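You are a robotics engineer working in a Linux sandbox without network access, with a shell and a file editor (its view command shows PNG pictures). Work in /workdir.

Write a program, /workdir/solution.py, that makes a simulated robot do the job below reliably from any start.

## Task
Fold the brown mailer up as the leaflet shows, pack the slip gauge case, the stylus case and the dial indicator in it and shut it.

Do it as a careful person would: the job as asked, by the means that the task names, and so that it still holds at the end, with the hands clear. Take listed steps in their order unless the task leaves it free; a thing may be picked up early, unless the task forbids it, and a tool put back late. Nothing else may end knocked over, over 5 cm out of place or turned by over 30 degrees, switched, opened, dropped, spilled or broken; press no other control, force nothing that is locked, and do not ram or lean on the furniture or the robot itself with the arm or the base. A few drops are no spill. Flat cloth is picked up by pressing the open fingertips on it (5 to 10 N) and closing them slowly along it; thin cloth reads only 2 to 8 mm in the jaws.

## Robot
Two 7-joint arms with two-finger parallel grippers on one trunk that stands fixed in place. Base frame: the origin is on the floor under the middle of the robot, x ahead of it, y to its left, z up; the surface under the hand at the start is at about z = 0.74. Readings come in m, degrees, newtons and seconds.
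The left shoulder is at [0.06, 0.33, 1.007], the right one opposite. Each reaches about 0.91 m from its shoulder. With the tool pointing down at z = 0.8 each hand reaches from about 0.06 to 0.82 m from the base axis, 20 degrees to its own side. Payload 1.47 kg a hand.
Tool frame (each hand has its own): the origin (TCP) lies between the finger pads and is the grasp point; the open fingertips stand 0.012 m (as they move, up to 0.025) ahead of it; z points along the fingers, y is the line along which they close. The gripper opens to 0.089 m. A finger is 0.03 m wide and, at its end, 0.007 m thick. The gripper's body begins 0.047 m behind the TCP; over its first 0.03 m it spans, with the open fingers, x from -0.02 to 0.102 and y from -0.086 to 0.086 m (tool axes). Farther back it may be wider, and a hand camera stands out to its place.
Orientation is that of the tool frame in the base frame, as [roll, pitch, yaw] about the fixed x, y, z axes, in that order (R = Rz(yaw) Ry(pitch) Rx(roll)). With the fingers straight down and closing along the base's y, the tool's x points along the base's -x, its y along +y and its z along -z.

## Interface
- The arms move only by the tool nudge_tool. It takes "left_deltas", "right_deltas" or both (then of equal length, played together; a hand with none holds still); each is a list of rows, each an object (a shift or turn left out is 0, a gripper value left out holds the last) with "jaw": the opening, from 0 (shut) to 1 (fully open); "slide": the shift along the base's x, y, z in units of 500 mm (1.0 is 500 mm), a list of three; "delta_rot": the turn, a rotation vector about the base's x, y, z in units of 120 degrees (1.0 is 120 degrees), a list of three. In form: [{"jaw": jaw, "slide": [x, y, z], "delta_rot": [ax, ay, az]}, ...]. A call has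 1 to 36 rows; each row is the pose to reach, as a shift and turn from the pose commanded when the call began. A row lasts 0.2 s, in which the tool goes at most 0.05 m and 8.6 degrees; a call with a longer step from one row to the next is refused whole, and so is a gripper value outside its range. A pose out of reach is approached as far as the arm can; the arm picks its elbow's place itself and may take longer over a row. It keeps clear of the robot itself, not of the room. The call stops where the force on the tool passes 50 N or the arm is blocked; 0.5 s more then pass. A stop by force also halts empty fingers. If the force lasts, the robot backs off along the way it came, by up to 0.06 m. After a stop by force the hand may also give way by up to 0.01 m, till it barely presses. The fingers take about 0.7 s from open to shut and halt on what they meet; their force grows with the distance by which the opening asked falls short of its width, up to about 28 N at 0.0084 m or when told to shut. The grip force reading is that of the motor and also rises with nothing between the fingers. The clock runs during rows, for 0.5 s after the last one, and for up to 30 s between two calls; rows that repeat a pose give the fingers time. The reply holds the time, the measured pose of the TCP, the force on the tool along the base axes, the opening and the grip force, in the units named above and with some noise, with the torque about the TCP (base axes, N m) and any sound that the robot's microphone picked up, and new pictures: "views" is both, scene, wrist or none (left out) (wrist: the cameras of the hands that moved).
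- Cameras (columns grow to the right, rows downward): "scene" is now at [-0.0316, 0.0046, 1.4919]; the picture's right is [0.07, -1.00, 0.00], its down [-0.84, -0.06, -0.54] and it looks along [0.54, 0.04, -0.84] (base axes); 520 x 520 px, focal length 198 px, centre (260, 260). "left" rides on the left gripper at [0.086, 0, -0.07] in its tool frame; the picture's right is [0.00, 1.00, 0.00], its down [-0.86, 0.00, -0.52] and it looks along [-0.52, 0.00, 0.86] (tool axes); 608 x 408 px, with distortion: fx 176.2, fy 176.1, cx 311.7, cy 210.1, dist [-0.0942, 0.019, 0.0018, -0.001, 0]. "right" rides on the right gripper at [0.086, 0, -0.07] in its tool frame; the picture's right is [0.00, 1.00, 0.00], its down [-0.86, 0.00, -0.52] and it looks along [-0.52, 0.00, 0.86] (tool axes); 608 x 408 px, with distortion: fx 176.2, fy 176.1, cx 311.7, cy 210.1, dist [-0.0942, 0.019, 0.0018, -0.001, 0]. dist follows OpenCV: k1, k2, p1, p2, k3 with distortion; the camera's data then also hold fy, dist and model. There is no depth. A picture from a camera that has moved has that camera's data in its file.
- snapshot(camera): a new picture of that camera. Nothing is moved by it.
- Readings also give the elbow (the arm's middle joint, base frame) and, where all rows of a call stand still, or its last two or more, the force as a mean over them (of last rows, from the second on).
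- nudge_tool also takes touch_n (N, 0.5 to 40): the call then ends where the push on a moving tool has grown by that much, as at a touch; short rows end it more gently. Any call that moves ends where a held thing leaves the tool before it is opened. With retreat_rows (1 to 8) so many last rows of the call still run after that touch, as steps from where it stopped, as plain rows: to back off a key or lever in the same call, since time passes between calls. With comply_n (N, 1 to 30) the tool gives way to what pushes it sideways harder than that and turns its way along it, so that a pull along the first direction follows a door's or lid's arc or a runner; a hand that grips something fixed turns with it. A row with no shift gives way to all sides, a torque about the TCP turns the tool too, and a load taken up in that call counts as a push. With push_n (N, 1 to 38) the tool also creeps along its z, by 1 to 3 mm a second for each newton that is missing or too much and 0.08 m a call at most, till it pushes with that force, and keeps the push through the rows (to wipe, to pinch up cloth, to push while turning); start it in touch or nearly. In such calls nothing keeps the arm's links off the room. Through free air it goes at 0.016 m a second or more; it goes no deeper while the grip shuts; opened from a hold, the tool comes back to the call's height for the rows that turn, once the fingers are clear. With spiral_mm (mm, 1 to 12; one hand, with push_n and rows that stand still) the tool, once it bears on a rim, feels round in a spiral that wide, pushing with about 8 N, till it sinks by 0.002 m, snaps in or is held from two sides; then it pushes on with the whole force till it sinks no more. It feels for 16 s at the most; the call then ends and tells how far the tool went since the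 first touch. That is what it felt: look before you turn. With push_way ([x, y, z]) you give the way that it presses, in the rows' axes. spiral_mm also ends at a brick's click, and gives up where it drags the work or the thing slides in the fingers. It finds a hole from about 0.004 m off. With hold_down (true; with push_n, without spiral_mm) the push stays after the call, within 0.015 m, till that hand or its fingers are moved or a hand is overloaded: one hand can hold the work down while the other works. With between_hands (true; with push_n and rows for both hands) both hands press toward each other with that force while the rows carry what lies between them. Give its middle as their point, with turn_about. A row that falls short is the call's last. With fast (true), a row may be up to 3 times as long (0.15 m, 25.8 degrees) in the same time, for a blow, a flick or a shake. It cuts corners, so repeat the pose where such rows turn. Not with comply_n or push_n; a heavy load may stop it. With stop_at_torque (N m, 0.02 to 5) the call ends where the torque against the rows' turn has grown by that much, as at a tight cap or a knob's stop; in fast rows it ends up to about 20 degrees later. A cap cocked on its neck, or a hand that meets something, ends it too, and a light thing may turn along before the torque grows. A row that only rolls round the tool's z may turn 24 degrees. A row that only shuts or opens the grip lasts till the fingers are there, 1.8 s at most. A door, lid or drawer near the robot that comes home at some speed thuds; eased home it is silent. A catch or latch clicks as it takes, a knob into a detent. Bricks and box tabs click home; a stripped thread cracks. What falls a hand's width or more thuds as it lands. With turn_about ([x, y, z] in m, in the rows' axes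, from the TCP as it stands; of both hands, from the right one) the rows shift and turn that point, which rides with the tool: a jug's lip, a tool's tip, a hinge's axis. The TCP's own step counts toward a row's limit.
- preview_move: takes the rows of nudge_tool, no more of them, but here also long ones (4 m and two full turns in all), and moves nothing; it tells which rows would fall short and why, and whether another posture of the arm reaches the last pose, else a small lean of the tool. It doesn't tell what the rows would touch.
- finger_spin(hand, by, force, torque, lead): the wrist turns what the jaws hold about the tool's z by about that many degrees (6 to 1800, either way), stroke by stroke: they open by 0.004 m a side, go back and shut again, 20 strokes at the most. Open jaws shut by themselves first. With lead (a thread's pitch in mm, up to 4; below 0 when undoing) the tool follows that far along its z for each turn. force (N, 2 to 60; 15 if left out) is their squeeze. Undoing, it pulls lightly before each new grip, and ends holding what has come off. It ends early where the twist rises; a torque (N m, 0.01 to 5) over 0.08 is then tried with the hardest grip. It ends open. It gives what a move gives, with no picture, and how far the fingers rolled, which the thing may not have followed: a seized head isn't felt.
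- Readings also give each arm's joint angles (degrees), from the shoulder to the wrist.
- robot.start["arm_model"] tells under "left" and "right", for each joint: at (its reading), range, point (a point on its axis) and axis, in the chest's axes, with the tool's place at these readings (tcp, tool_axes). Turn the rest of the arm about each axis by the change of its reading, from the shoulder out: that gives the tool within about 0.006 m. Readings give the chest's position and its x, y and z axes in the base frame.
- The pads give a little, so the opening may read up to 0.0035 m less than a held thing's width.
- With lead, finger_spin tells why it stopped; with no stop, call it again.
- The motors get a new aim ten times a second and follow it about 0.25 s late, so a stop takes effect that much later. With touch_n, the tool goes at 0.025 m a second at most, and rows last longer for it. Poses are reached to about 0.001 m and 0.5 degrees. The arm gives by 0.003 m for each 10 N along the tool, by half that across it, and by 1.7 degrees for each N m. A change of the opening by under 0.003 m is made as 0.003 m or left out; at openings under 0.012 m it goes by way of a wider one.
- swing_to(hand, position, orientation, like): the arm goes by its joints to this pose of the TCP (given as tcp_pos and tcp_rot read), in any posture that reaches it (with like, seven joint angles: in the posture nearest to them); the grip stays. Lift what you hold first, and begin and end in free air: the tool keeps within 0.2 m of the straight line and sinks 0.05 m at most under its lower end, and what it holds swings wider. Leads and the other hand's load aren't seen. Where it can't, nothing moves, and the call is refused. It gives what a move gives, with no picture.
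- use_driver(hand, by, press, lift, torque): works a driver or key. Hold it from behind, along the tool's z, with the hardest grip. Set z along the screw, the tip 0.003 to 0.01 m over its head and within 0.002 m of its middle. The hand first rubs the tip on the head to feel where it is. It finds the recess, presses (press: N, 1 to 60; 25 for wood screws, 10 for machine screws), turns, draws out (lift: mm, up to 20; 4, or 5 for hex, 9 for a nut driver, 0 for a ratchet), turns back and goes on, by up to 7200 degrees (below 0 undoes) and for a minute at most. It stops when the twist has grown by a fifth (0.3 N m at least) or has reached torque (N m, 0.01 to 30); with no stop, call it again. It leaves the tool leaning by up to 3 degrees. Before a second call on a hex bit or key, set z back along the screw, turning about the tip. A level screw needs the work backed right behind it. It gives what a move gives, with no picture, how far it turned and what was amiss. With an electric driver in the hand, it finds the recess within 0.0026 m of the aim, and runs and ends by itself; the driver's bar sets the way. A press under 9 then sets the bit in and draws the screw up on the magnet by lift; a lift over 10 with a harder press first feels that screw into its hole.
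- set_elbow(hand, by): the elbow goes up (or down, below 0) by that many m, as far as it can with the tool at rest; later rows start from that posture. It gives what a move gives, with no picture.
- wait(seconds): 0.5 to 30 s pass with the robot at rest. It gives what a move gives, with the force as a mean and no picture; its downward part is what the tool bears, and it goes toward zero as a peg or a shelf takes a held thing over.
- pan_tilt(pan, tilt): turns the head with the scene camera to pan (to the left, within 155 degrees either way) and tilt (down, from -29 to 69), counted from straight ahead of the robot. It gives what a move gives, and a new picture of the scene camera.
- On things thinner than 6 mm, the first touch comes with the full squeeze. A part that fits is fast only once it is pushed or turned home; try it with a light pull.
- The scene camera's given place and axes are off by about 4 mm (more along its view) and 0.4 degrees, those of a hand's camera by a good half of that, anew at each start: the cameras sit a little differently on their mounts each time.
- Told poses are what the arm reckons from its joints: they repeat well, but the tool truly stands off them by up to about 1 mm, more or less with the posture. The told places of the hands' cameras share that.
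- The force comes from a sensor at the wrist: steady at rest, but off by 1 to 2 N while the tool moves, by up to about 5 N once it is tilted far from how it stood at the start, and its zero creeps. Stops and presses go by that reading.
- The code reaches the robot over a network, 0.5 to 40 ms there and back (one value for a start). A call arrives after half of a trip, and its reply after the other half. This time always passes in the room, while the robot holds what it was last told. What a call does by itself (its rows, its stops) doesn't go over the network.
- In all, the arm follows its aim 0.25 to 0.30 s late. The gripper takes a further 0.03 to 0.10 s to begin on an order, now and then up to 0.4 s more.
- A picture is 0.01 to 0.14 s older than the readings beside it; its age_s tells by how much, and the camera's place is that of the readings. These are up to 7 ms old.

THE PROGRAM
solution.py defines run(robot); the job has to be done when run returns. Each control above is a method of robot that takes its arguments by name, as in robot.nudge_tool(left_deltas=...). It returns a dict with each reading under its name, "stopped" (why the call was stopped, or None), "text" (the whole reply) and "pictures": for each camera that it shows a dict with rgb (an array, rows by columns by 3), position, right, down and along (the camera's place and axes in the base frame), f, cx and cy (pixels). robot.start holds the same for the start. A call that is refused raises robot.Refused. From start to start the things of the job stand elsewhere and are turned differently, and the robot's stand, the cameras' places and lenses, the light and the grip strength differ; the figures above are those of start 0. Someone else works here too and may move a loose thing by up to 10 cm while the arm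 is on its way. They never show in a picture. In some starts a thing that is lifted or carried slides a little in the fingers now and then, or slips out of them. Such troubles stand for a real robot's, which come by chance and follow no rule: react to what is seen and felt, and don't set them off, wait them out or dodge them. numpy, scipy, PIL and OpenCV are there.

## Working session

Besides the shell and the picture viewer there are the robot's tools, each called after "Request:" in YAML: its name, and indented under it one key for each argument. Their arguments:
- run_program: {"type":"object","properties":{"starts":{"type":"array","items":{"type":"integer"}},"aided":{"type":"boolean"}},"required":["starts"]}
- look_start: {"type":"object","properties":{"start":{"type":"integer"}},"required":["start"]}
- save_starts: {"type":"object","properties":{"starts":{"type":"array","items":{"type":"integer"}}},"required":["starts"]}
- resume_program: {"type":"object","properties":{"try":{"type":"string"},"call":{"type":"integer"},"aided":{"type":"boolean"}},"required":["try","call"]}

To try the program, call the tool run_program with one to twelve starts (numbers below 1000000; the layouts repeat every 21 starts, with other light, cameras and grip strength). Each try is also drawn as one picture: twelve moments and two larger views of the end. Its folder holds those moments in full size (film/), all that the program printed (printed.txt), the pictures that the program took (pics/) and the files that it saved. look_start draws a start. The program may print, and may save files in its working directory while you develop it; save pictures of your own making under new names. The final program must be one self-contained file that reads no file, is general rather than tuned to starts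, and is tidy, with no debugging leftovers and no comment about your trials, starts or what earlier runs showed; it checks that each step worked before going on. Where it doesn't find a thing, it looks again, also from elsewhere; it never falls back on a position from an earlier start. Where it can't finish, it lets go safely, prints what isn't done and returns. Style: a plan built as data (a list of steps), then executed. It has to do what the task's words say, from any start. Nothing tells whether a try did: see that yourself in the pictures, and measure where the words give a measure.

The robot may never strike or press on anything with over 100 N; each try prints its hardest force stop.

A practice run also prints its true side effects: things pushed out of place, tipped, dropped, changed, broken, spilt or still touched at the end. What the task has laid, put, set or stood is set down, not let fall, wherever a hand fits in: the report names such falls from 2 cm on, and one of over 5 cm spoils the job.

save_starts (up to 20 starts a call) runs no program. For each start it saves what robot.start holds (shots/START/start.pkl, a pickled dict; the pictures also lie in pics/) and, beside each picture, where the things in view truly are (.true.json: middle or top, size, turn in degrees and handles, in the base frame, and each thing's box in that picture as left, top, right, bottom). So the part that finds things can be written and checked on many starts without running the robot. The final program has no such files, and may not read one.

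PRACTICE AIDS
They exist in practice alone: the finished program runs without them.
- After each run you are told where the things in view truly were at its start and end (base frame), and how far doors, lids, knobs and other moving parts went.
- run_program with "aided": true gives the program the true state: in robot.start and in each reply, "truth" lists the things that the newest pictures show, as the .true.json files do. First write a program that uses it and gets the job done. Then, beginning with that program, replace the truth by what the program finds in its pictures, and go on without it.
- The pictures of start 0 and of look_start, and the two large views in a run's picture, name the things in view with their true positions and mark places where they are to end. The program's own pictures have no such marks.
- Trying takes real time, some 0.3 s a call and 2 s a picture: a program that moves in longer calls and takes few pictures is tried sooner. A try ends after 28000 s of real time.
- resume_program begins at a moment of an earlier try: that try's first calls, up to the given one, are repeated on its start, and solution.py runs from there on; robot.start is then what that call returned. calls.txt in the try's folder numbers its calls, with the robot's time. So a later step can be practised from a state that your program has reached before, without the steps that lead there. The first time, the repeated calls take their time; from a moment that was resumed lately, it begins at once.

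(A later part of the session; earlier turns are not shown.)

Request:
run_program:
  starts: [242,243,244,245,246,247,248,249,250,251,252,253]

```text
start 242: the program ran to its end; ended at 655 s after 372 calls; force stops 0; side effects: none; picture: runs/073_start242/film.png
truly, at the start (base frame, m): brown mailer middle [0.482, -0.116, 0.741], turned -82.0 degrees; slip gauge case middle [0.65, -0.44, 0.749], turned 90.0 degrees; brown mailer inside top [0.486, -0.116, 0.743], turned -82.0 degrees; stylus case middle [0.662, -0.304, 0.748], turned 13.0 degrees; dial indicator middle [0.615, 0.178, 0.748], turned 77.0 degrees; brown mailer right front ear middle [0.407, -0.25, 0.741], turned to -0.0 degrees (shut 90.0, open 0.0); brown mailer right wall top middle [0.505, -0.282, 0.741], turned to 0.0 degrees (shut 90.0, open 0.0); brown mailer right outer wall middle [0.5, -0.246, 0.741], turned to 0.0 degrees (shut 90.0, open 0.0); brown mailer right inner wall middle [0.509, -0.317, 0.741], turned to 0.0 degrees (shut 90.0, open 0.0); brown mailer front wall middle [0.389, -0.129, 0.741], turned to 0.0 degrees (shut 90.0, open 0.0); brown mailer left inner wall middle [0.455, 0.084, 0.741], turned to 0.0 degrees (shut 90.0, open 0.0); brown mailer left wall top middle [0.459, 0.049, 0.741], turned to 0.0 degrees (shut 90.0, open 0.0); brown mailer left front ear middle [0.374, -0.008, 0.741], turned to -0.0 degrees (shut 90.0, open 0.0); brown mailer left outer wall middle [0.464, 0.013, 0.741], turned to 0.0 degrees (shut 90.0, open 0.0); brown mailer right back ear middle [0.59, -0.225, 0.741], turned to 0.0 degrees (shut 90.0, open 0.0); brown mailer left back ear middle [0.557, 0.017, 0.741], turned to 0.0 degrees (shut 90.0, open 0.0)
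truly, at the end (base frame, m): brown mailer left wall top middle [0.507, 0.057, 0.806], turned to 92.0 degrees (shut 90.0, open 0.0); brown mailer right wall top middle [0.5, -0.134, 0.806], turned to 91.0 degrees (shut 90.0, open 0.0); brown mailer left lid wing middle [0.507, 0.049, 0.78], turned to 89.1 degrees (shut 90.0, open 0.0); brown mailer left outer wall middle [0.507, 0.06, 0.774], turned to 89.6 degrees (shut 90.0, open 0.0); brown mailer right lid wing middle [0.501, -0.126, 0.78], turned to 89.1 degrees (shut 90.0, open 0.0); brown mailer left inner wall middle [0.506, 0.053, 0.774], turned to 87.3 degrees (shut 90.0, open 0.0); brown mailer right outer wall middle [0.5, -0.137, 0.774], turned to 89.6 degrees (shut 90.0, open 0.0); brown mailer right inner wall middle [0.5, -0.13, 0.774], turned to 88.4 degrees (shut 90.0, open 0.0); brown mailer lid middle [0.503, -0.039, 0.804], turned to 91.1 degrees (shut 90.0, open 0.0); brown mailer front wall middle [0.441, -0.036, 0.774], turned to 89.2 degrees (shut 90.0, open 0.0); brown mailer tuck flap middle [0.444, -0.037, 0.773], turned to 88.6 degrees (shut 90.0, open 0.0); brown mailer back wall middle [0.564, -0.041, 0.774], turned to 91.2 degrees (shut 90.0, open 0.0); leaflet middle [0.848, 0.281, 0.873], turned -87.0 degrees
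truly, parts that move: brown mailer right front ear turns from 90 (shut) to 0 (open) degrees: -0 at the start, -0.1 to 172 on the way, 90 at the end; brown mailer right wall top turns from 90 (shut) to 0 (open) degrees: 0 at the start, 0 to 98.8 on the way, 91 at the end; brown mailer right outer wall turns from 90 (shut) to 0 (open) degrees: 0 at the start, -0.1 to 90.4 on the way, 89.6 at the end; brown mailer right inner wall turns from 90 (shut) to 0 (open) degrees: 0 at the start, 0 to 109.4 on the way, 88.4 at the end; brown mailer front wall turns from 90 (shut) to 0 (open) degrees: 0 at the start, 0 to 133.7 on the way, 89.2 at the end; brown mailer left inner wall turns from 90 (shut) to 0 (open) degrees: 0 at the start, 0 to 107.7 on the way, 87.3 at the end; brown mailer left wall top turns from 90 (shut) to 0 (open) degrees: 0 at the start, -0.7 to 98.8 on the way, 92 at the end; brown mailer left front ear turns from 90 (shut) to 0 (open) degrees: -0 at the start, -0 to 172 on the way, 89.5 at the end
Could not pack the stylus case: the stylus case slipped out of the fingers.
The mailer is folded, packed and shut.

start 243: the program ran to its end; ended at 630 s after 353 calls; force stops 0; side effects: none; picture: runs/073_start243/film.png
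truly, at the start (base frame, m): brown mailer middle [0.588, 0.067, 0.741], turned 100.0 degrees; slip gauge case middle [0.625, -0.296, 0.749], turned 166.0 degrees; brown mailer inside top [0.584, 0.066, 0.743], turned 100.0 degrees; stylus case middle [0.482, -0.221, 0.748], turned 147.0 degrees; dial indicator middle [0.559, 0.422, 0.748], turned 74.0 degrees; brown mailer right back ear middle [0.476, 0.171, 0.741], turned to 0.0 degrees (shut 90.0, open 0.0); brown mailer right lid wing middle [0.384, 0.144, 0.741], turned to 0.0 degrees (shut 90.0, open 0.0); brown mailer right wall top middle [0.559, 0.231, 0.741], turned to 0.0 degrees (shut 90.0, open 0.0); brown mailer right outer wall middle [0.565, 0.196, 0.741], turned to 0.0 degrees (shut 90.0, open 0.0); brown mailer right inner wall middle [0.553, 0.266, 0.741], turned to 0.0 degrees (shut 90.0, open 0.0); brown mailer back wall middle [0.496, 0.05, 0.741], turned to -0.0 degrees (shut 90.0, open 0.0); brown mailer left lid wing middle [0.423, -0.075, 0.741], turned to 0.0 degrees (shut 90.0, open 0.0); brown mailer lid middle [0.405, 0.034, 0.741], turned to -0.0 degrees (shut 90.0, open 0.0); brown mailer left back ear middle [0.518, -0.07, 0.741], turned to 0.0 degrees (shut 90.0, open 0.0); brown mailer right front ear middle [0.658, 0.204, 0.741], turned to -0.0 degrees (shut 90.0, open 0.0); brown mailer left inner wall middle [0.624, -0.132, 0.741], turned to 0.0 degrees (shut 90.0, open 0.0)
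truly, at the end (base frame, m): brown mailer left wall top middle [0.498, 0.086, 0.806], turned to 92.6 degrees (shut 90.0, open 0.0); brown mailer right wall top middle [0.498, -0.104, 0.806], turned to 90.6 degrees (shut 90.0, open 0.0); brown mailer left lid wing middle [0.498, 0.078, 0.78], turned to 89.1 degrees (shut 90.0, open 0.0); brown mailer left outer wall middle [0.498, 0.09, 0.774], turned to 89.6 degrees (shut 90.0, open 0.0); brown mailer right lid wing middle [0.498, -0.096, 0.78], turned to 89.0 degrees (shut 90.0, open 0.0); brown mailer left inner wall middle [0.498, 0.082, 0.774], turned to 86.7 degrees (shut 90.0, open 0.0); brown mailer right outer wall middle [0.498, -0.107, 0.774], turned to 89.6 degrees (shut 90.0, open 0.0); brown mailer right inner wall middle [0.498, -0.1, 0.774], turned to 88.8 degrees (shut 90.0, open 0.0); brown mailer lid middle [0.498, -0.009, 0.804], turned to 91.0 degrees (shut 90.0, open 0.0); brown mailer front wall middle [0.436, -0.009, 0.774], turned to 89.2 degrees (shut 90.0, open 0.0); brown mailer tuck flap middle [0.439, -0.009, 0.773], turned to 88.6 degrees (shut 90.0, open 0.0); brown mailer back wall middle [0.558, -0.009, 0.774], turned to 91.2 degrees (shut 90.0, open 0.0)
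truly, parts that move: brown mailer right back ear turns from 90 (shut) to 0 (open) degrees: 0 at the start, -6.2 to 172 on the way, 89.5 at the end; brown mailer right lid wing turns from 90 (shut) to 0 (open) degrees: 0 at the start, -5 to 90.2 on the way, 89 at the end; brown mailer right wall top turns from 90 (shut) to 0 (open) degrees: 0 at the start, 0 to 98.5 on the way, 90.6 at the end; brown mailer right outer wall turns from 90 (shut) to 0 (open) degrees: 0 at the start, 0 to 90.4 on the way, 89.6 at the end; brown mailer right inner wall turns from 90 (shut) to 0 (open) degrees: 0 at the start, -0.1 to 109.5 on the way, 88.8 at the end; brown mailer back wall turns from 90 (shut) to 0 (open) degrees: -0 at the start, -0 to 91.2 on the way, 91.2 at the end; brown mailer left lid wing turns from 90 (shut) to 0 (open) degrees: 0 at the start, -4.7 to 91.6 on the way, 89.1 at the end; brown mailer lid turns from 90 (shut) to 0 (open) degrees: -0 at the start, -3 to 91 on the way, 91 at the end
The mailer is folded, packed and shut.

start 244: the program ran to its end; ended at 592 s after 324 calls; force stops 0; side effects: none; picture: runs/073_start244/film.png
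truly, at the start (base frame, m): brown mailer middle [0.443, -0.08, 0.741], turned -112.0 degrees; slip gauge case middle [0.448, -0.427, 0.749], turned 70.0 degrees; brown mailer inside top [0.447, -0.081, 0.743], turned -112.0 degrees; stylus case middle [0.651, -0.335, 0.748], turned 172.0 degrees; dial indicator middle [0.432, 0.229, 0.748], turned -171.0 degrees; brown mailer left wall top middle [0.506, 0.075, 0.741], turned to 0.0 degrees (shut 90.0, open 0.0); brown mailer left front ear middle [0.404, 0.069, 0.741], turned to -0.0 degrees (shut 90.0, open 0.0); brown mailer left outer wall middle [0.493, 0.042, 0.741], turned to 0.0 degrees (shut 90.0, open 0.0); brown mailer left inner wall middle [0.52, 0.107, 0.741], turned to 0.0 degrees (shut 90.0, open 0.0); brown mailer left back ear middle [0.576, -0.001, 0.741], turned to 0.0 degrees (shut 90.0, open 0.0); brown mailer front wall middle [0.357, -0.044, 0.741], turned to 0.0 degrees (shut 90.0, open 0.0); brown mailer right inner wall middle [0.367, -0.267, 0.741], turned to 0.0 degrees (shut 90.0, open 0.0); brown mailer right back ear middle [0.483, -0.228, 0.741], turned to 0.0 degrees (shut 90.0, open 0.0); brown mailer back wall middle [0.531, -0.115, 0.741], turned to -0.0 degrees (shut 90.0, open 0.0); brown mailer right lid wing middle [0.575, -0.253, 0.741], turned to 0.0 degrees (shut 90.0, open 0.0); brown mailer right wall top middle [0.38, -0.234, 0.741], turned to 0.0 degrees (shut 90.0, open 0.0)
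truly, at the end (base frame, m): brown mailer left wall top middle [0.473, 0.025, 0.807], turned to 89.9 degrees (shut 90.0, open 0.0); brown mailer right wall top middle [0.471, -0.165, 0.806], turned to 91.0 degrees (shut 90.0, open 0.0); brown mailer left lid wing middle [0.473, 0.018, 0.78], turned to 89.1 degrees (shut 90.0, open 0.0); brown mailer right lid wing middle [0.472, -0.157, 0.78], turned to 89.1 degrees (shut 90.0, open 0.0); brown mailer left outer wall middle [0.473, 0.029, 0.774], turned to 89.6 degrees (shut 90.0, open 0.0); brown mailer right outer wall middle [0.471, -0.168, 0.774], turned to 89.6 degrees (shut 90.0, open 0.0); brown mailer left inner wall middle [0.473, 0.022, 0.775], turned to 89.5 degrees (shut 90.0, open 0.0); brown mailer right inner wall middle [0.472, -0.161, 0.774], turned to 88.4 degrees (shut 90.0, open 0.0); brown mailer lid middle [0.472, -0.07, 0.804], turned to 91.0 degrees (shut 90.0, open 0.0); brown mailer front wall middle [0.41, -0.069, 0.774], turned to 89.2 degrees (shut 90.0, open 0.0); brown mailer tuck flap middle [0.413, -0.069, 0.773], turned to 88.6 degrees (shut 90.0, open 0.0); brown mailer back wall middle [0.533, -0.07, 0.774], turned to 91.2 degrees (shut 90.0, open 0.0); leaflet middle [0.756, 0.319, 0.873], turned -100.0 degrees
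truly, parts that move: brown mailer left wall top turns from 90 (shut) to 0 (open) degrees: 0 at the start, -0.7 to 98.8 on the way, 89.9 at the end; brown mailer left front ear turns from 90 (shut) to 0 (open) degrees: -0 at the start, -0 to 172 on the way, 89.5 at the end; brown mailer left outer wall turns from 90 (shut) to 0 (open) degrees: 0 at the start, -0.2 to 90.4 on the way, 89.6 at the end; brown mailer left inner wall turns from 90 (shut) to 0 (open) degrees: 0 at the start, 0 to 106.5 on the way, 89.5 at the end; brown mailer left back ear turns from 90 (shut) to 0 (open) degrees: 0 at the start, -6 to 172 on the way, 89.5 at the end; brown mailer front wall turns from 90 (shut) to 0 (open) degrees: 0 at the start, 0 to 133.8 on the way, 89.2 at the end; brown mailer right inner wall turns from 90 (shut) to 0 (open) degrees: 0 at the start, -0.1 to 103.3 on the way, 88.4 at the end; brown mailer right back ear turns from 90 (shut) to 0 (open) degrees: 0 at the start, -6 to 172 on the way, 89.5 at the end
The mailer is folded, packed and shut.

start 245: the program ran to its end; ended at 566 s after 324 calls; force stops 0; side effects: none; picture: runs/073_start245/film.png
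truly, at the start (base frame, m): brown mailer middle [0.484, 0.007, 0.741], turned -98.0 degrees; slip gauge case middle [0.777, -0.346, 0.749], turned -138.0 degrees; brown mailer inside top [0.488, 0.007, 0.743], turned -98.0 degrees; stylus case middle [0.447, -0.288, 0.748], turned -54.0 degrees; dial indicator middle [0.523, 0.336, 0.748], turned -25.0 degrees; brown mailer right inner wall middle [0.455, -0.193, 0.741], turned to 0.0 degrees (shut 90.0, open 0.0); brown mailer right wall top middle [0.46, -0.158, 0.741], turned to 0.0 degrees (shut 90.0, open 0.0); brown mailer right outer wall middle [0.465, -0.123, 0.741], turned to 0.0 degrees (shut 90.0, open 0.0); brown mailer right back ear middle [0.558, -0.127, 0.741], turned to 0.0 degrees (shut 90.0, open 0.0); brown mailer right front ear middle [0.375, -0.101, 0.741], turned to -0.0 degrees (shut 90.0, open 0.0); brown mailer right lid wing middle [0.654, -0.13, 0.741], turned to 0.0 degrees (shut 90.0, open 0.0); brown mailer left front ear middle [0.41, 0.141, 0.741], turned to -0.0 degrees (shut 90.0, open 0.0); brown mailer front wall middle [0.391, 0.02, 0.741], turned to 0.0 degrees (shut 90.0, open 0.0); brown mailer left outer wall middle [0.503, 0.137, 0.741], turned to 0.0 degrees (shut 90.0, open 0.0); brown mailer back wall middle [0.577, -0.006, 0.741], turned to -0.0 degrees (shut 90.0, open 0.0); brown mailer left wall top middle [0.508, 0.172, 0.741], turned to 0.0 degrees (shut 90.0, open 0.0)
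truly, at the end (base frame, m): brown mailer left wall top middle [0.496, 0.087, 0.806], turned to 91.8 degrees (shut 90.0, open 0.0); brown mailer right wall top middle [0.499, -0.103, 0.806], turned to 90.9 degrees (shut 90.0, open 0.0); brown mailer left lid wing middle [0.496, 0.08, 0.78], turned to 89.0 degrees (shut 90.0, open 0.0); brown mailer left outer wall middle [0.496, 0.091, 0.774], turned to 89.6 degrees (shut 90.0, open 0.0); brown mailer right lid wing middle [0.499, -0.095, 0.78], turned to 88.9 degrees (shut 90.0, open 0.0); brown mailer right outer wall middle [0.499, -0.106, 0.774], turned to 89.6 degrees (shut 90.0, open 0.0); brown mailer left inner wall middle [0.496, 0.084, 0.774], turned to 87.6 degrees (shut 90.0, open 0.0); brown mailer right inner wall middle [0.499, -0.099, 0.774], turned to 88.7 degrees (shut 90.0, open 0.0); brown mailer lid middle [0.498, -0.008, 0.804], turned to 91.0 degrees (shut 90.0, open 0.0); brown mailer front wall middle [0.435, -0.009, 0.774], turned to 89.2 degrees (shut 90.0, open 0.0); brown mailer tuck flap middle [0.438, -0.009, 0.773], turned to 88.6 degrees (shut 90.0, open 0.0); brown mailer back wall middle [0.558, -0.007, 0.774], turned to 91.2 degrees (shut 90.0, open 0.0)
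truly, parts that move: brown mailer right inner wall turns from 90 (shut) to 0 (open) degrees: 0 at the start, 0 to 109.6 on the way, 88.7 at the end; brown mailer right wall top turns from 90 (shut) to 0 (open) degrees: 0 at the start, 0 to 99.3 on the way, 90.9 at the end; brown mailer right outer wall turns from 90 (shut) to 0 (open) degrees: 0 at the start, -0.2 to 90.4 on the way, 89.6 at the end; brown mailer right back ear turns from 90 (shut) to 0 (open) degrees: 0 at the start, -5.6 to 172 on the way, 89.5 at the end; brown mailer right front ear turns from 90 (shut) to 0 (open) degrees: -0 at the start, -1.3 to 172 on the way, 89.5 at the end; brown mailer right lid wing turns from 90 (shut) to 0 (open) degrees: 0 at the start, -4 to 91.5 on the way, 88.9 at the end; brown mailer left front ear turns from 90 (shut) to 0 (open) degrees: -0 at the start, -1.3 to 172 on the way, 89.5 at the end; brown mailer front wall turns from 90 (shut) to 0 (open) degrees: 0 at the start, 0 to 135 on the way, 89.2 at the end
The mailer is folded, packed and shut.

start 246: the program ran to its end; ended at 662 s after 369 calls; force stops 0; side effects: none; picture: runs/073_start246/film.png
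truly, at the start (base frame, m): brown mailer middle [0.513, -0.21, 0.741], turned -37.0 degrees; slip gauge case middle [0.39, -0.479, 0.749], turned 18.0 degrees; brown mailer inside top [0.516, -0.207, 0.743], turned -37.0 degrees; stylus case middle [0.513, -0.457, 0.748], turned -119.0 degrees; dial indicator middle [0.588, 0.229, 0.748], turned 53.0 degrees; brown mailer left lid wing middle [0.539, 0.007, 0.741], turned to 0.0 degrees (shut 90.0, open 0.0); brown mailer lid middle [0.627, -0.062, 0.741], turned to -0.0 degrees (shut 90.0, open 0.0); brown mailer left back ear middle [0.472, -0.062, 0.741], turned to 0.0 degrees (shut 90.0, open 0.0); brown mailer tuck flap middle [0.681, 0.009, 0.741], turned to -0.0 degrees (shut 90.0, open 0.0); brown mailer back wall middle [0.571, -0.135, 0.741], turned to -0.0 degrees (shut 90.0, open 0.0); brown mailer left outer wall middle [0.409, -0.13, 0.741], turned to 0.0 degrees (shut 90.0, open 0.0); brown mailer left wall top middle [0.381, -0.108, 0.741], turned to 0.0 degrees (shut 90.0, open 0.0); brown mailer right lid wing middle [0.715, -0.129, 0.741], turned to 0.0 degrees (shut 90.0, open 0.0); brown mailer left inner wall middle [0.353, -0.087, 0.741], turned to 0.0 degrees (shut 90.0, open 0.0); brown mailer right back ear middle [0.667, -0.21, 0.741], turned to 0.0 degrees (shut 90.0, open 0.0); brown mailer right front ear middle [0.554, -0.358, 0.741], turned to -0.0 degrees (shut 90.0, open 0.0)
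truly, at the end (base frame, m): brown mailer left wall top middle [0.491, 0.085, 0.806], turned to 93.3 degrees (shut 90.0, open 0.0); brown mailer right wall top middle [0.485, -0.106, 0.806], turned to 91.7 degrees (shut 90.0, open 0.0); brown mailer left lid wing middle [0.491, 0.077, 0.78], turned to 89.1 degrees (shut 90.0, open 0.0); brown mailer left outer wall middle [0.491, 0.088, 0.774], turned to 89.6 degrees (shut 90.0, open 0.0); brown mailer right lid wing middle [0.486, -0.098, 0.78], turned to 88.9 degrees (shut 90.0, open 0.0); brown mailer right outer wall middle [0.485, -0.109, 0.774], turned to 89.6 degrees (shut 90.0, open 0.0); brown mailer left inner wall middle [0.491, 0.081, 0.774], turned to 86.1 degrees (shut 90.0, open 0.0); brown mailer right inner wall middle [0.485, -0.102, 0.774], turned to 87.8 degrees (shut 90.0, open 0.0); brown mailer lid middle [0.488, -0.01, 0.804], turned to 91.0 degrees (shut 90.0, open 0.0); brown mailer front wall middle [0.426, -0.009, 0.774], turned to 89.2 degrees (shut 90.0, open 0.0); brown mailer tuck flap middle [0.429, -0.009, 0.773], turned to 88.6 degrees (shut 90.0, open 0.0); brown mailer back wall middle [0.549, -0.012, 0.774], turned to 91.2 degrees (shut 90.0, open 0.0)
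truly, parts that move: brown mailer left lid wing turns from 90 (shut) to 0 (open) degrees: 0 at the start, -5 to 91 on the way, 89.1 at the end; brown mailer lid turns from 90 (shut) to 0 (open) degrees: -0 at the start, -3.1 to 91 on the way, 91 at the end; brown mailer left back ear turns from 90 (shut) to 0 (open) degrees: 0 at the start, -6.6 to 172 on the way, 89.6 at the end; brown mailer tuck flap turns from 90 (shut) to 0 (open) degrees: -0 at the start, -0.2 to 116.7 on the way, 88.6 at the end; brown mailer back wall turns from 90 (shut) to 0 (open) degrees: -0 at the start, -0 to 91.5 on the way, 91.2 at the end; brown mailer left outer wall turns from 90 (shut) to 0 (open) degrees: 0 at the start, -0.1 to 90.4 on the way, 89.6 at the end; brown mailer left wall top turns from 90 (shut) to 0 (open) degrees: 0 at the start, -0.8 to 99.1 on the way, 93.3 at the end; brown mailer right lid wing turns from 90 (shut) to 0 (open) degrees: 0 at the start, -5.9 to 91.4 on the way, 88.9 at the end
Could not pack the slip gauge case: the slip gauge case slipped out of the fingers.
Could not pack the slip gauge case: the slip gauge case slipped out of the fingers.
Could not pack the slip gauge case: the slip gauge case slipped out of the fingers.
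The mailer is folded, packed and shut.

start 247: the program ran to its end; ended at 573 s after 324 calls; force stops 0; side effects: none; picture: runs/073_start247/film.png
truly, at the start (base frame, m): brown mailer middle [0.472, -0.034, 0.741], turned -62.0 degrees; slip gauge case middle [0.474, -0.425, 0.749], turned -122.0 degrees; brown mailer inside top [0.475, -0.032, 0.743], turned -62.0 degrees; stylus case middle [0.718, -0.181, 0.748], turned -82.0 degrees; dial indicator middle [0.566, 0.279, 0.748], turned -180.0 degrees; brown mailer left back ear middle [0.496, 0.118, 0.741], turned to 0.0 degrees (shut 90.0, open 0.0); brown mailer left outer wall middle [0.41, 0.082, 0.741], turned to 0.0 degrees (shut 90.0, open 0.0); brown mailer left wall top middle [0.393, 0.113, 0.741], turned to 0.0 degrees (shut 90.0, open 0.0); brown mailer left inner wall middle [0.377, 0.144, 0.741], turned to 0.0 degrees (shut 90.0, open 0.0); brown mailer left lid wing middle [0.585, 0.153, 0.741], turned to 0.0 degrees (shut 90.0, open 0.0); brown mailer right front ear middle [0.448, -0.186, 0.741], turned to -0.0 degrees (shut 90.0, open 0.0); brown mailer left front ear middle [0.332, 0.03, 0.741], turned to -0.0 degrees (shut 90.0, open 0.0); brown mailer back wall middle [0.555, 0.011, 0.741], turned to -0.0 degrees (shut 90.0, open 0.0); brown mailer lid middle [0.636, 0.054, 0.741], turned to -0.0 degrees (shut 90.0, open 0.0); brown mailer front wall middle [0.389, -0.078, 0.741], turned to 0.0 degrees (shut 90.0, open 0.0); brown mailer right wall top middle [0.551, -0.181, 0.741], turned to 0.0 degrees (shut 90.0, open 0.0)
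truly, at the end (base frame, m): brown mailer left wall top middle [0.496, 0.086, 0.806], turned to 92.5 degrees (shut 90.0, open 0.0); brown mailer right wall top middle [0.496, -0.104, 0.806], turned to 91.5 degrees (shut 90.0, open 0.0); brown mailer left lid wing middle [0.496, 0.078, 0.78], turned to 89.1 degrees (shut 90.0, open 0.0); brown mailer right lid wing middle [0.497, -0.097, 0.78], turned to 89.1 degrees (shut 90.0, open 0.0); brown mailer left outer wall middle [0.496, 0.089, 0.774], turned to 89.6 degrees (shut 90.0, open 0.0); brown mailer right outer wall middle [0.496, -0.108, 0.774], turned to 89.6 degrees (shut 90.0, open 0.0); brown mailer left inner wall middle [0.496, 0.082, 0.774], turned to 86.9 degrees (shut 90.0, open 0.0); brown mailer right inner wall middle [0.496, -0.101, 0.774], turned to 87.9 degrees (shut 90.0, open 0.0); brown mailer lid middle [0.496, -0.009, 0.804], turned to 91.0 degrees (shut 90.0, open 0.0); brown mailer front wall middle [0.434, -0.009, 0.774], turned to 89.2 degrees (shut 90.0, open 0.0); brown mailer tuck flap middle [0.437, -0.009, 0.773], turned to 88.6 degrees (shut 90.0, open 0.0); brown mailer back wall middle [0.557, -0.009, 0.774], turned to 91.2 degrees (shut 90.0, open 0.0)
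truly, parts that move: brown mailer left back ear turns from 90 (shut) to 0 (open) degrees: 0 at the start, -6.4 to 172 on the way, 89.5 at the end; brown mailer left outer wall turns from 90 (shut) to 0 (open) degrees: 0 at the start, -0.3 to 90.4 on the way, 89.6 at the end; brown mailer left wall top turns from 90 (shut) to 0 (open) degrees: 0 at the start, -0.8 to 98.5 on the way, 92.5 at the end; brown mailer left inner wall turns from 90 (shut) to 0 (open) degrees: 0 at the start, 0 to 102.3 on the way, 86.9 at the end; brown mailer left lid wing turns from 90 (shut) to 0 (open) degrees: 0 at the start, -5 to 90.5 on the way, 89.1 at the end; brown mailer right front ear turns from 90 (shut) to 0 (open) degrees: -0 at the start, -0.1 to 172 on the way, 89.6 at the end; brown mailer left front ear turns from 90 (shut) to 0 (open) degrees: -0 at the start, -0 to 172 on the way, 89.5 at the end; brown mailer back wall turns from 90 (shut) to 0 (open) degrees: -0 at the start, -0.1 to 91.2 on the way, 91.2 at the end
The mailer is folded, packed and shut.

start 248: the program ran to its end; ended at 571 s after 322 calls; force stops 0; side effects: none; picture: runs/073_start248/film.png
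truly, at the start (base frame, m): brown mailer middle [0.558, -0.029, 0.741], turned -78.0 degrees; slip gauge case middle [0.476, -0.322, 0.749], turned 85.0 degrees; brown mailer inside top [0.562, -0.028, 0.743], turned -78.0 degrees; stylus case middle [0.712, -0.361, 0.748], turned -52.0 degrees; dial indicator middle [0.614, 0.32, 0.748], turned 42.0 degrees; brown mailer left front ear middle [0.442, 0.072, 0.741], turned to -0.0 degrees (shut 90.0, open 0.0); brown mailer left wall top middle [0.523, 0.135, 0.741], turned to 0.0 degrees (shut 90.0, open 0.0); brown mailer left inner wall middle [0.516, 0.169, 0.741], turned to 0.0 degrees (shut 90.0, open 0.0); brown mailer left outer wall middle [0.531, 0.1, 0.741], turned to 0.0 degrees (shut 90.0, open 0.0); brown mailer left back ear middle [0.623, 0.111, 0.741], turned to 0.0 degrees (shut 90.0, open 0.0); brown mailer front wall middle [0.466, -0.048, 0.741], turned to 0.0 degrees (shut 90.0, open 0.0); brown mailer right front ear middle [0.493, -0.168, 0.741], turned to -0.0 degrees (shut 90.0, open 0.0); brown mailer right inner wall middle [0.6, -0.226, 0.741], turned to 0.0 degrees (shut 90.0, open 0.0); brown mailer back wall middle [0.65, -0.009, 0.741], turned to -0.0 degrees (shut 90.0, open 0.0); brown mailer right wall top middle [0.593, -0.192, 0.741], turned to 0.0 degrees (shut 90.0, open 0.0); brown mailer right outer wall middle [0.586, -0.157, 0.741], turned to 0.0 degrees (shut 90.0, open 0.0)
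truly, at the end (base frame, m): brown mailer left wall top middle [0.498, 0.086, 0.806], turned to 91.3 degrees (shut 90.0, open 0.0); brown mailer right wall top middle [0.497, -0.104, 0.806], turned to 90.4 degrees (shut 90.0, open 0.0); brown mailer left lid wing middle [0.498, 0.079, 0.78], turned to 89.1 degrees (shut 90.0, open 0.0); brown mailer right lid wing middle [0.498, -0.096, 0.78], turned to 89.0 degrees (shut 90.0, open 0.0); brown mailer left outer wall middle [0.498, 0.09, 0.774], turned to 89.6 degrees (shut 90.0, open 0.0); brown mailer right outer wall middle [0.497, -0.107, 0.774], turned to 89.6 degrees (shut 90.0, open 0.0); brown mailer left inner wall middle [0.498, 0.083, 0.774], turned to 88.0 degrees (shut 90.0, open 0.0); brown mailer right inner wall middle [0.497, -0.1, 0.774], turned to 89.0 degrees (shut 90.0, open 0.0); brown mailer lid middle [0.498, -0.009, 0.804], turned to 91.0 degrees (shut 90.0, open 0.0); brown mailer front wall middle [0.436, -0.009, 0.774], turned to 89.2 degrees (shut 90.0, open 0.0); brown mailer tuck flap middle [0.439, -0.009, 0.773], turned to 88.6 degrees (shut 90.0, open 0.0); brown mailer back wall middle [0.558, -0.009, 0.774], turned to 91.2 degrees (shut 90.0, open 0.0)
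truly, parts that move: brown mailer left front ear turns from 90 (shut) to 0 (open) degrees: -0 at the start, -0.4 to 172 on the way, 89.5 at the end; brown mailer left wall top turns from 90 (shut) to 0 (open) degrees: 0 at the start, -0.7 to 98.7 on the way, 91.3 at the end; brown mailer left inner wall turns from 90 (shut) to 0 (open) degrees: 0 at the start, 0 to 108.5 on the way, 88 at the end; brown mailer left outer wall turns from 90 (shut) to 0 (open) degrees: 0 at the start, -0.1 to 90.4 on the way, 89.6 at the end; brown mailer left back ear turns from 90 (shut) to 0 (open) degrees: 0 at the start, -5.5 to 172 on the way, 89.6 at the end; brown mailer front wall turns from 90 (shut) to 0 (open) degrees: 0 at the start, -1.5 to 134.4 on the way, 89.2 at the end; brown mailer right front ear turns from 90 (shut) to 0 (open) degrees: -0 at the start, -0.4 to 172 on the way, 89.5 at the end; brown mailer right inner wall turns from 90 (shut) to 0 (open) degrees: 0 at the start, -0.1 to 109.2 on the way, 89 at the end
The mailer is folded, packed and shut.

start 249: the program ran to its end; ended at 759 s after 435 calls; force stops 0; side effects: none; picture: runs/073_start249/film.png
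truly, at the start (base frame, m): brown mailer middle [0.676, 0.031, 0.741], turned 91.0 degrees; slip gauge case middle [0.567, -0.349, 0.749], turned -31.0 degrees; brown mailer inside top [0.672, 0.031, 0.743], turned 91.0 degrees; stylus case middle [0.521, -0.255, 0.748], turned -136.0 degrees; dial indicator middle [0.644, 0.37, 0.748], turned 126.0 degrees; brown mailer left back ear middle [0.586, -0.093, 0.741], turned to 0.0 degrees (shut 90.0, open 0.0); brown mailer left inner wall middle [0.68, -0.171, 0.741], turned to 0.0 degrees (shut 90.0, open 0.0); brown mailer left lid wing middle [0.491, -0.084, 0.741], turned to 0.0 degrees (shut 90.0, open 0.0); brown mailer right lid wing middle [0.486, 0.138, 0.741], turned to 0.0 degrees (shut 90.0, open 0.0); brown mailer left wall top middle [0.679, -0.135, 0.741], turned to 0.0 degrees (shut 90.0, open 0.0); brown mailer left outer wall middle [0.679, -0.1, 0.741], turned to 0.0 degrees (shut 90.0, open 0.0); brown mailer tuck flap middle [0.401, 0.025, 0.741], turned to -0.0 degrees (shut 90.0, open 0.0); brown mailer lid middle [0.489, 0.027, 0.741], turned to -0.0 degrees (shut 90.0, open 0.0); brown mailer right back ear middle [0.58, 0.152, 0.741], turned to 0.0 degrees (shut 90.0, open 0.0); brown mailer back wall middle [0.582, 0.029, 0.741], turned to -0.0 degrees (shut 90.0, open 0.0); brown mailer left front ear middle [0.771, -0.089, 0.741], turned to -0.0 degrees (shut 90.0, open 0.0)
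truly, at the end (base frame, m): brown mailer left wall top middle [0.5, 0.085, 0.806], turned to 90.7 degrees (shut 90.0, open 0.0); brown mailer right wall top middle [0.499, -0.105, 0.807], turned to 89.7 degrees (shut 90.0, open 0.0); brown mailer left lid wing middle [0.5, 0.077, 0.78], turned to 89.1 degrees (shut 90.0, open 0.0); brown mailer right lid wing middle [0.499, -0.098, 0.78], turned to 88.8 degrees (shut 90.0, open 0.0); brown mailer left outer wall middle [0.5, 0.088, 0.774], turned to 89.6 degrees (shut 90.0, open 0.0); brown mailer right outer wall middle [0.499, -0.109, 0.774], turned to 89.6 degrees (shut 90.0, open 0.0); brown mailer left inner wall middle [0.499, 0.081, 0.774], turned to 88.6 degrees (shut 90.0, open 0.0); brown mailer right inner wall middle [0.499, -0.102, 0.775], turned to 89.9 degrees (shut 90.0, open 0.0); brown mailer lid middle [0.499, -0.01, 0.804], turned to 91.0 degrees (shut 90.0, open 0.0); brown mailer front wall middle [0.437, -0.01, 0.774], turned to 89.2 degrees (shut 90.0, open 0.0); brown mailer tuck flap middle [0.44, -0.01, 0.773], turned to 88.6 degrees (shut 90.0, open 0.0); brown mailer back wall middle [0.56, -0.01, 0.774], turned to 91.2 degrees (shut 90.0, open 0.0)
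truly, parts that move: brown mailer left back ear turns from 90 (shut) to 0 (open) degrees: 0 at the start, -6.1 to 172 on the way, 89.6 at the end; brown mailer left inner wall turns from 90 (shut) to 0 (open) degrees: 0 at the start, 0 to 108.8 on the way, 88.6 at the end; brown mailer left lid wing turns from 90 (shut) to 0 (open) degrees: 0 at the start, -5.5 to 90.4 on the way, 89.1 at the end; brown mailer right lid wing turns from 90 (shut) to 0 (open) degrees: 0 at the start, -3.9 to 91 on the way, 88.8 at the end; brown mailer left wall top turns from 90 (shut) to 0 (open) degrees: 0 at the start, -0.6 to 98.3 on the way, 90.7 at the end; brown mailer left outer wall turns from 90 (shut) to 0 (open) degrees: 0 at the start, -0.1 to 90.4 on the way, 89.6 at the end; brown mailer tuck flap turns from 90 (shut) to 0 (open) degrees: -0 at the start, -0 to 119.7 on the way, 88.6 at the end; brown mailer lid turns from 90 (shut) to 0 (open) degrees: -0 at the start, -2.7 to 91 on the way, 91 at the end
Could not pack the slip gauge case: the slip gauge case slipped out of the fingers.
Could not pack the slip gauge case: the slip gauge case slipped out of the fingers.
The mailer is folded, packed and shut.

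start 250: the program ran to its end; ended at 602 s after 341 calls; force stops 0; side effects: none; picture: runs/073_start250/film.png
truly, at the start (base frame, m): brown mailer middle [0.468, 0.047, 0.741], turned -113.0 degrees; slip gauge case middle [0.515, -0.344, 0.749], turned -144.0 degrees; brown mailer inside top [0.472, 0.045, 0.743], turned -113.0 degrees; stylus case middle [0.626, -0.238, 0.748], turned -114.0 degrees; dial indicator middle [0.599, 0.403, 0.748], turned 37.0 degrees; brown mailer right lid wing middle [0.597, -0.129, 0.741], turned to 0.0 degrees (shut 90.0, open 0.0); brown mailer right back ear middle [0.505, -0.102, 0.741], turned to 0.0 degrees (shut 90.0, open 0.0); brown mailer left front ear middle [0.431, 0.196, 0.741], turned to -0.0 degrees (shut 90.0, open 0.0); brown mailer right inner wall middle [0.389, -0.139, 0.741], turned to 0.0 degrees (shut 90.0, open 0.0); brown mailer right wall top middle [0.403, -0.106, 0.741], turned to 0.0 degrees (shut 90.0, open 0.0); brown mailer left outer wall middle [0.52, 0.167, 0.741], turned to 0.0 degrees (shut 90.0, open 0.0); brown mailer left wall top middle [0.534, 0.2, 0.741], turned to 0.0 degrees (shut 90.0, open 0.0); brown mailer front wall middle [0.382, 0.084, 0.741], turned to 0.0 degrees (shut 90.0, open 0.0); brown mailer right outer wall middle [0.417, -0.073, 0.741], turned to 0.0 degrees (shut 90.0, open 0.0); brown mailer left inner wall middle [0.548, 0.233, 0.741], turned to 0.0 degrees (shut 90.0, open 0.0); brown mailer lid middle [0.64, -0.026, 0.741], turned to -0.0 degrees (shut 90.0, open 0.0)
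truly, at the end (base frame, m): brown mailer left wall top middle [0.5, 0.088, 0.806], turned to 92.0 degrees (shut 90.0, open 0.0); brown mailer right wall top middle [0.499, -0.102, 0.807], turned to 89.5 degrees (shut 90.0, open 0.0); brown mailer left lid wing middle [0.5, 0.08, 0.78], turned to 89.1 degrees (shut 90.0, open 0.0); brown mailer left outer wall middle [0.5, 0.091, 0.774], turned to 89.6 degrees (shut 90.0, open 0.0); brown mailer right lid wing middle [0.499, -0.095, 0.78], turned to 89.0 degrees (shut 90.0, open 0.0); brown mailer left inner wall middle [0.5, 0.084, 0.774], turned to 87.4 degrees (shut 90.0, open 0.0); brown mailer right outer wall middle [0.499, -0.106, 0.774], turned to 89.6 degrees (shut 90.0, open 0.0); brown mailer right inner wall middle [0.499, -0.099, 0.775], turned to 89.9 degrees (shut 90.0, open 0.0); brown mailer lid middle [0.499, -0.007, 0.804], turned to 91.0 degrees (shut 90.0, open 0.0); brown mailer front wall middle [0.437, -0.007, 0.774], turned to 89.2 degrees (shut 90.0, open 0.0); brown mailer tuck flap middle [0.44, -0.007, 0.773], turned to 88.6 degrees (shut 90.0, open 0.0); brown mailer back wall middle [0.56, -0.008, 0.774], turned to 91.2 degrees (shut 90.0, open 0.0)
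truly, parts that move: brown mailer right lid wing turns from 90 (shut) to 0 (open) degrees: 0 at the start, -4.5 to 90.6 on the way, 89 at the end; brown mailer right back ear turns from 90 (shut) to 0 (open) degrees: 0 at the start, -6.2 to 172 on the way, 89.5 at the end; brown mailer left front ear turns from 90 (shut) to 0 (open) degrees: -0 at the start, -0.2 to 172 on the way, 89.5 at the end; brown mailer right inner wall turns from 90 (shut) to 0 (open) degrees: 0 at the start, 0 to 109.9 on the way, 89.9 at the end; brown mailer right wall top turns from 90 (shut) to 0 (open) degrees: 0 at the start, 0 to 97.9 on the way, 89.5 at the end; brown mailer left outer wall turns from 90 (shut) to 0 (open) degrees: 0 at the start, -0.1 to 90.4 on the way, 89.6 at the end; brown mailer left wall top turns from 90 (shut) to 0 (open) degrees: 0 at the start, -0.7 to 99 on the way, 92 at the end; brown mailer front wall turns from 90 (shut) to 0 (open) degrees: 0 at the start, 0 to 134.1 on the way, 89.2 at the end
Could not make room and slide the blank to the work place: the slip gauge case slipped out of the fingers.
The mailer is folded, packed and shut.

start 251: the program ran to its end; ended at 677 s after 377 calls; force stops 0; side effects: none; picture: runs/073_start251/film.png
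truly, at the start (base frame, m): brown mailer middle [0.605, -0.089, 0.741], turned 54.0 degrees; slip gauge case middle [0.407, -0.362, 0.749], turned -168.0 degrees; brown mailer inside top [0.602, -0.087, 0.743], turned 54.0 degrees; stylus case middle [0.589, -0.384, 0.748], turned 68.0 degrees; dial indicator middle [0.439, 0.321, 0.748], turned -124.0 degrees; brown mailer left inner wall middle [0.485, -0.252, 0.741], turned to 0.0 degrees (shut 90.0, open 0.0); brown mailer left front ear middle [0.607, -0.243, 0.741], turned to -0.0 degrees (shut 90.0, open 0.0); brown mailer left wall top middle [0.506, -0.224, 0.741], turned to 0.0 degrees (shut 90.0, open 0.0); brown mailer left outer wall middle [0.527, -0.195, 0.741], turned to 0.0 degrees (shut 90.0, open 0.0); brown mailer left back ear middle [0.458, -0.133, 0.741], turned to 0.0 degrees (shut 90.0, open 0.0); brown mailer tuck flap middle [0.383, 0.074, 0.741], turned to -0.0 degrees (shut 90.0, open 0.0); brown mailer front wall middle [0.68, -0.145, 0.741], turned to 0.0 degrees (shut 90.0, open 0.0); brown mailer lid middle [0.454, 0.021, 0.741], turned to -0.0 degrees (shut 90.0, open 0.0); brown mailer right lid wing middle [0.52, 0.111, 0.741], turned to 0.0 degrees (shut 90.0, open 0.0); brown mailer left lid wing middle [0.388, -0.068, 0.741], turned to 0.0 degrees (shut 90.0, open 0.0); brown mailer back wall middle [0.529, -0.034, 0.741], turned to -0.0 degrees (shut 90.0, open 0.0)
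truly, at the end (base frame, m): brown mailer left wall top middle [0.504, 0.084, 0.806], turned to 92.6 degrees (shut 90.0, open 0.0); brown mailer right wall top middle [0.499, -0.106, 0.806], turned to 92.0 degrees (shut 90.0, open 0.0); brown mailer left lid wing middle [0.505, 0.077, 0.78], turned to 89.0 degrees (shut 90.0, open 0.0); brown mailer right lid wing middle [0.5, -0.098, 0.78], turned to 88.7 degrees (shut 90.0, open 0.0); brown mailer left outer wall middle [0.505, 0.088, 0.774], turned to 89.6 degrees (shut 90.0, open 0.0); brown mailer right outer wall middle [0.499, -0.109, 0.774], turned to 89.6 degrees (shut 90.0, open 0.0); brown mailer left inner wall middle [0.504, 0.081, 0.774], turned to 86.8 degrees (shut 90.0, open 0.0); brown mailer right inner wall middle [0.499, -0.102, 0.774], turned to 87.7 degrees (shut 90.0, open 0.0); brown mailer lid middle [0.502, -0.011, 0.804], turned to 91.0 degrees (shut 90.0, open 0.0); brown mailer front wall middle [0.44, -0.009, 0.774], turned to 89.2 degrees (shut 90.0, open 0.0); brown mailer tuck flap middle [0.443, -0.009, 0.773], turned to 88.6 degrees (shut 90.0, open 0.0); brown mailer back wall middle [0.563, -0.012, 0.774], turned to 91.2 degrees (shut 90.0, open 0.0)
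truly, parts that move: brown mailer left inner wall turns from 90 (shut) to 0 (open) degrees: 0 at the start, 0 to 109.4 on the way, 86.8 at the end; brown mailer left front ear turns from 90 (shut) to 0 (open) degrees: -0 at the start, -0.2 to 172 on the way, 89.5 at the end; brown mailer left wall top turns from 90 (shut) to 0 (open) degrees: 0 at the start, -0.7 to 99.1 on the way, 92.6 at the end; brown mailer left outer wall turns from 90 (shut) to 0 (open) degrees: 0 at the start, -0.2 to 90.4 on the way, 89.6 at the end; brown mailer left back ear turns from 90 (shut) to 0 (open) degrees: 0 at the start, -6.4 to 172 on the way, 89.5 at the end; brown mailer tuck flap turns from 90 (shut) to 0 (open) degrees: -0 at the start, -0.2 to 119.7 on the way, 88.6 at the end; brown mailer front wall turns from 90 (shut) to 0 (open) degrees: 0 at the start, 0 to 134.2 on the way, 89.2 at the end; brown mailer lid turns from 90 (shut) to 0 (open) degrees: -0 at the start, -2.4 to 91 on the way, 91 at the end
Could not pack the dial indicator: the dial indicator slipped out of the fingers.
The mailer is folded, packed and shut.

start 252: the program ran to its end; ended at 575 s after 324 calls; force stops 0; side effects: none; picture: runs/073_start252/film.png
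truly, at the start (base frame, m): brown mailer middle [0.456, -0.012, 0.741], turned -80.0 degrees; slip gauge case middle [0.395, -0.264, 0.749], turned -12.0 degrees; brown mailer inside top [0.46, -0.012, 0.743], turned -80.0 degrees; stylus case middle [0.587, -0.245, 0.748], turned 27.0 degrees; dial indicator middle [0.487, 0.352, 0.748], turned 144.0 degrees; brown mailer right inner wall middle [0.492, -0.211, 0.741], turned to 0.0 degrees (shut 90.0, open 0.0); brown mailer right wall top middle [0.485, -0.176, 0.741], turned to 0.0 degrees (shut 90.0, open 0.0); brown mailer right outer wall middle [0.479, -0.141, 0.741], turned to 0.0 degrees (shut 90.0, open 0.0); brown mailer right back ear middle [0.569, -0.116, 0.741], turned to 0.0 degrees (shut 90.0, open 0.0); brown mailer right front ear middle [0.386, -0.149, 0.741], turned to -0.0 degrees (shut 90.0, open 0.0); brown mailer left outer wall middle [0.432, 0.117, 0.741], turned to 0.0 degrees (shut 90.0, open 0.0); brown mailer left wall top middle [0.426, 0.152, 0.741], turned to 0.0 degrees (shut 90.0, open 0.0); brown mailer left inner wall middle [0.42, 0.187, 0.741], turned to 0.0 degrees (shut 90.0, open 0.0); brown mailer left back ear middle [0.525, 0.125, 0.741], turned to 0.0 degrees (shut 90.0, open 0.0); brown mailer left front ear middle [0.343, 0.092, 0.741], turned to -0.0 degrees (shut 90.0, open 0.0); brown mailer right lid wing middle [0.66, -0.088, 0.741], turned to 0.0 degrees (shut 90.0, open 0.0)
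truly, at the end (base frame, m): brown mailer left wall top middle [0.493, 0.086, 0.806], turned to 92.4 degrees (shut 90.0, open 0.0); brown mailer right wall top middle [0.496, -0.104, 0.806], turned to 92.3 degrees (shut 90.0, open 0.0); brown mailer left lid wing middle [0.494, 0.078, 0.78], turned to 89.0 degrees (shut 90.0, open 0.0); brown mailer right lid wing middle [0.497, -0.097, 0.78], turned to 88.8 degrees (shut 90.0, open 0.0); brown mailer left outer wall middle [0.493, 0.089, 0.774], turned to 89.6 degrees (shut 90.0, open 0.0); brown mailer right outer wall middle [0.496, -0.108, 0.774], turned to 89.6 degrees (shut 90.0, open 0.0); brown mailer left inner wall middle [0.494, 0.082, 0.774], turned to 87.0 degrees (shut 90.0, open 0.0); brown mailer right inner wall middle [0.496, -0.101, 0.774], turned to 87.4 degrees (shut 90.0, open 0.0); brown mailer lid middle [0.495, -0.009, 0.804], turned to 91.0 degrees (shut 90.0, open 0.0); brown mailer front wall middle [0.433, -0.01, 0.774], turned to 89.2 degrees (shut 90.0, open 0.0); brown mailer tuck flap middle [0.436, -0.01, 0.773], turned to 88.6 degrees (shut 90.0, open 0.0); brown mailer back wall middle [0.556, -0.008, 0.774], turned to 91.2 degrees (shut 90.0, open 0.0)
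truly, parts that move: brown mailer right inner wall turns from 90 (shut) to 0 (open) degrees: 0 at the start, 0 to 109.3 on the way, 87.4 at the end; brown mailer right wall top turns from 90 (shut) to 0 (open) degrees: 0 at the start, 0 to 98.4 on the way, 92.3 at the end; brown mailer right outer wall turns from 90 (shut) to 0 (open) degrees: 0 at the start, 0 to 90.4 on the way, 89.6 at the end; brown mailer right back ear turns from 90 (shut) to 0 (open) degrees: 0 at the start, -5.9 to 172 on the way, 89.5 at the end; brown mailer right front ear turns from 90 (shut) to 0 (open) degrees: -0 at the start, -0 to 172 on the way, 89.5 at the end; brown mailer left outer wall turns from 90 (shut) to 0 (open) degrees: 0 at the start, -0.1 to 90.4 on the way, 89.6 at the end; brown mailer left wall top turns from 90 (shut) to 0 (open) degrees: 0 at the start, -0.7 to 99.4 on the way, 92.4 at the end; brown mailer left inner wall turns from 90 (shut) to 0 (open) degrees: 0 at the start, 0 to 109.7 on the way, 87 at the end
The mailer is folded, packed and shut.

start 253: the program ran to its end; ended at 610 s after 343 calls; force stops 0; side effects: none; picture: runs/073_start253/film.png
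truly, at the start (base frame, m): brown mailer middle [0.583, -0.014, 0.741], turned -20.0 degrees; slip gauge case middle [0.483, -0.229, 0.749], turned 106.0 degrees; brown mailer inside top [0.585, -0.01, 0.743], turned -20.0 degrees; stylus case middle [0.623, -0.306, 0.748], turned 90.0 degrees; dial indicator middle [0.478, 0.339, 0.748], turned -24.0 degrees; brown mailer front wall middle [0.552, -0.102, 0.741], turned to 0.0 degrees (shut 90.0, open 0.0); brown mailer left front ear middle [0.437, -0.059, 0.741], turned to -0.0 degrees (shut 90.0, open 0.0); brown mailer left back ear middle [0.5, 0.115, 0.741], turned to 0.0 degrees (shut 90.0, open 0.0); brown mailer right front ear middle [0.667, -0.143, 0.741], turned to -0.0 degrees (shut 90.0, open 0.0); brown mailer left lid wing middle [0.543, 0.2, 0.741], turned to 0.0 degrees (shut 90.0, open 0.0); brown mailer left inner wall middle [0.393, 0.055, 0.741], turned to 0.0 degrees (shut 90.0, open 0.0); brown mailer left wall top middle [0.427, 0.043, 0.741], turned to 0.0 degrees (shut 90.0, open 0.0); brown mailer left outer wall middle [0.46, 0.031, 0.741], turned to 0.0 degrees (shut 90.0, open 0.0); brown mailer right outer wall middle [0.707, -0.058, 0.741], turned to 0.0 degrees (shut 90.0, open 0.0); brown mailer back wall middle [0.616, 0.075, 0.741], turned to -0.0 degrees (shut 90.0, open 0.0); brown mailer lid middle [0.647, 0.161, 0.741], turned to -0.0 degrees (shut 90.0, open 0.0)
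truly, at the end (base frame, m): brown mailer left wall top middle [0.496, 0.086, 0.807], turned to 89.9 degrees (shut 90.0, open 0.0); brown mailer right wall top middle [0.495, -0.105, 0.806], turned to 92.1 degrees (shut 90.0, open 0.0); brown mailer left lid wing middle [0.497, 0.078, 0.78], turned to 89.1 degrees (shut 90.0, open 0.0); brown mailer right lid wing middle [0.496, -0.097, 0.78], turned to 88.8 degrees (shut 90.0, open 0.0); brown mailer left outer wall middle [0.496, 0.089, 0.774], turned to 89.6 degrees (shut 90.0, open 0.0); brown mailer right outer wall middle [0.495, -0.108, 0.774], turned to 89.6 degrees (shut 90.0, open 0.0); brown mailer left inner wall middle [0.496, 0.082, 0.775], turned to 89.5 degrees (shut 90.0, open 0.0); brown mailer right inner wall middle [0.495, -0.101, 0.774], turned to 87.5 degrees (shut 90.0, open 0.0); brown mailer lid middle [0.496, -0.01, 0.804], turned to 91.0 degrees (shut 90.0, open 0.0); brown mailer front wall middle [0.434, -0.009, 0.774], turned to 89.2 degrees (shut 90.0, open 0.0); brown mailer tuck flap middle [0.437, -0.009, 0.773], turned to 88.6 degrees (shut 90.0, open 0.0); brown mailer back wall middle [0.556, -0.01, 0.774], turned to 91.2 degrees (shut 90.0, open 0.0)
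truly, parts that move: brown mailer front wall turns from 90 (shut) to 0 (open) degrees: 0 at the start, 0 to 134.6 on the way, 89.2 at the end; brown mailer left front ear turns from 90 (shut) to 0 (open) degrees: -0 at the start, -0.8 to 172 on the way, 89.5 at the end; brown mailer left back ear turns from 90 (shut) to 0 (open) degrees: 0 at the start, -6.2 to 172 on the way, 89.6 at the end; brown mailer right front ear turns from 90 (shut) to 0 (open) degrees: -0 at the start, -0.8 to 172 on the way, 89.6 at the end; brown mailer left lid wing turns from 90 (shut) to 0 (open) degrees: 0 at the start, -4.6 to 91.4 on the way, 89.1 at the end; brown mailer left inner wall turns from 90 (shut) to 0 (open) degrees: 0 at the start, 0 to 109.5 on the way, 89.5 at the end; brown mailer left wall top turns from 90 (shut) to 0 (open) degrees: 0 at the start, -0.7 to 98.5 on the way, 89.9 at the end; brown mailer left outer wall turns from 90 (shut) to 0 (open) degrees: 0 at the start, -0.1 to 90.4 on the way, 89.6 at the end
The mailer is folded, packed and shut.
```

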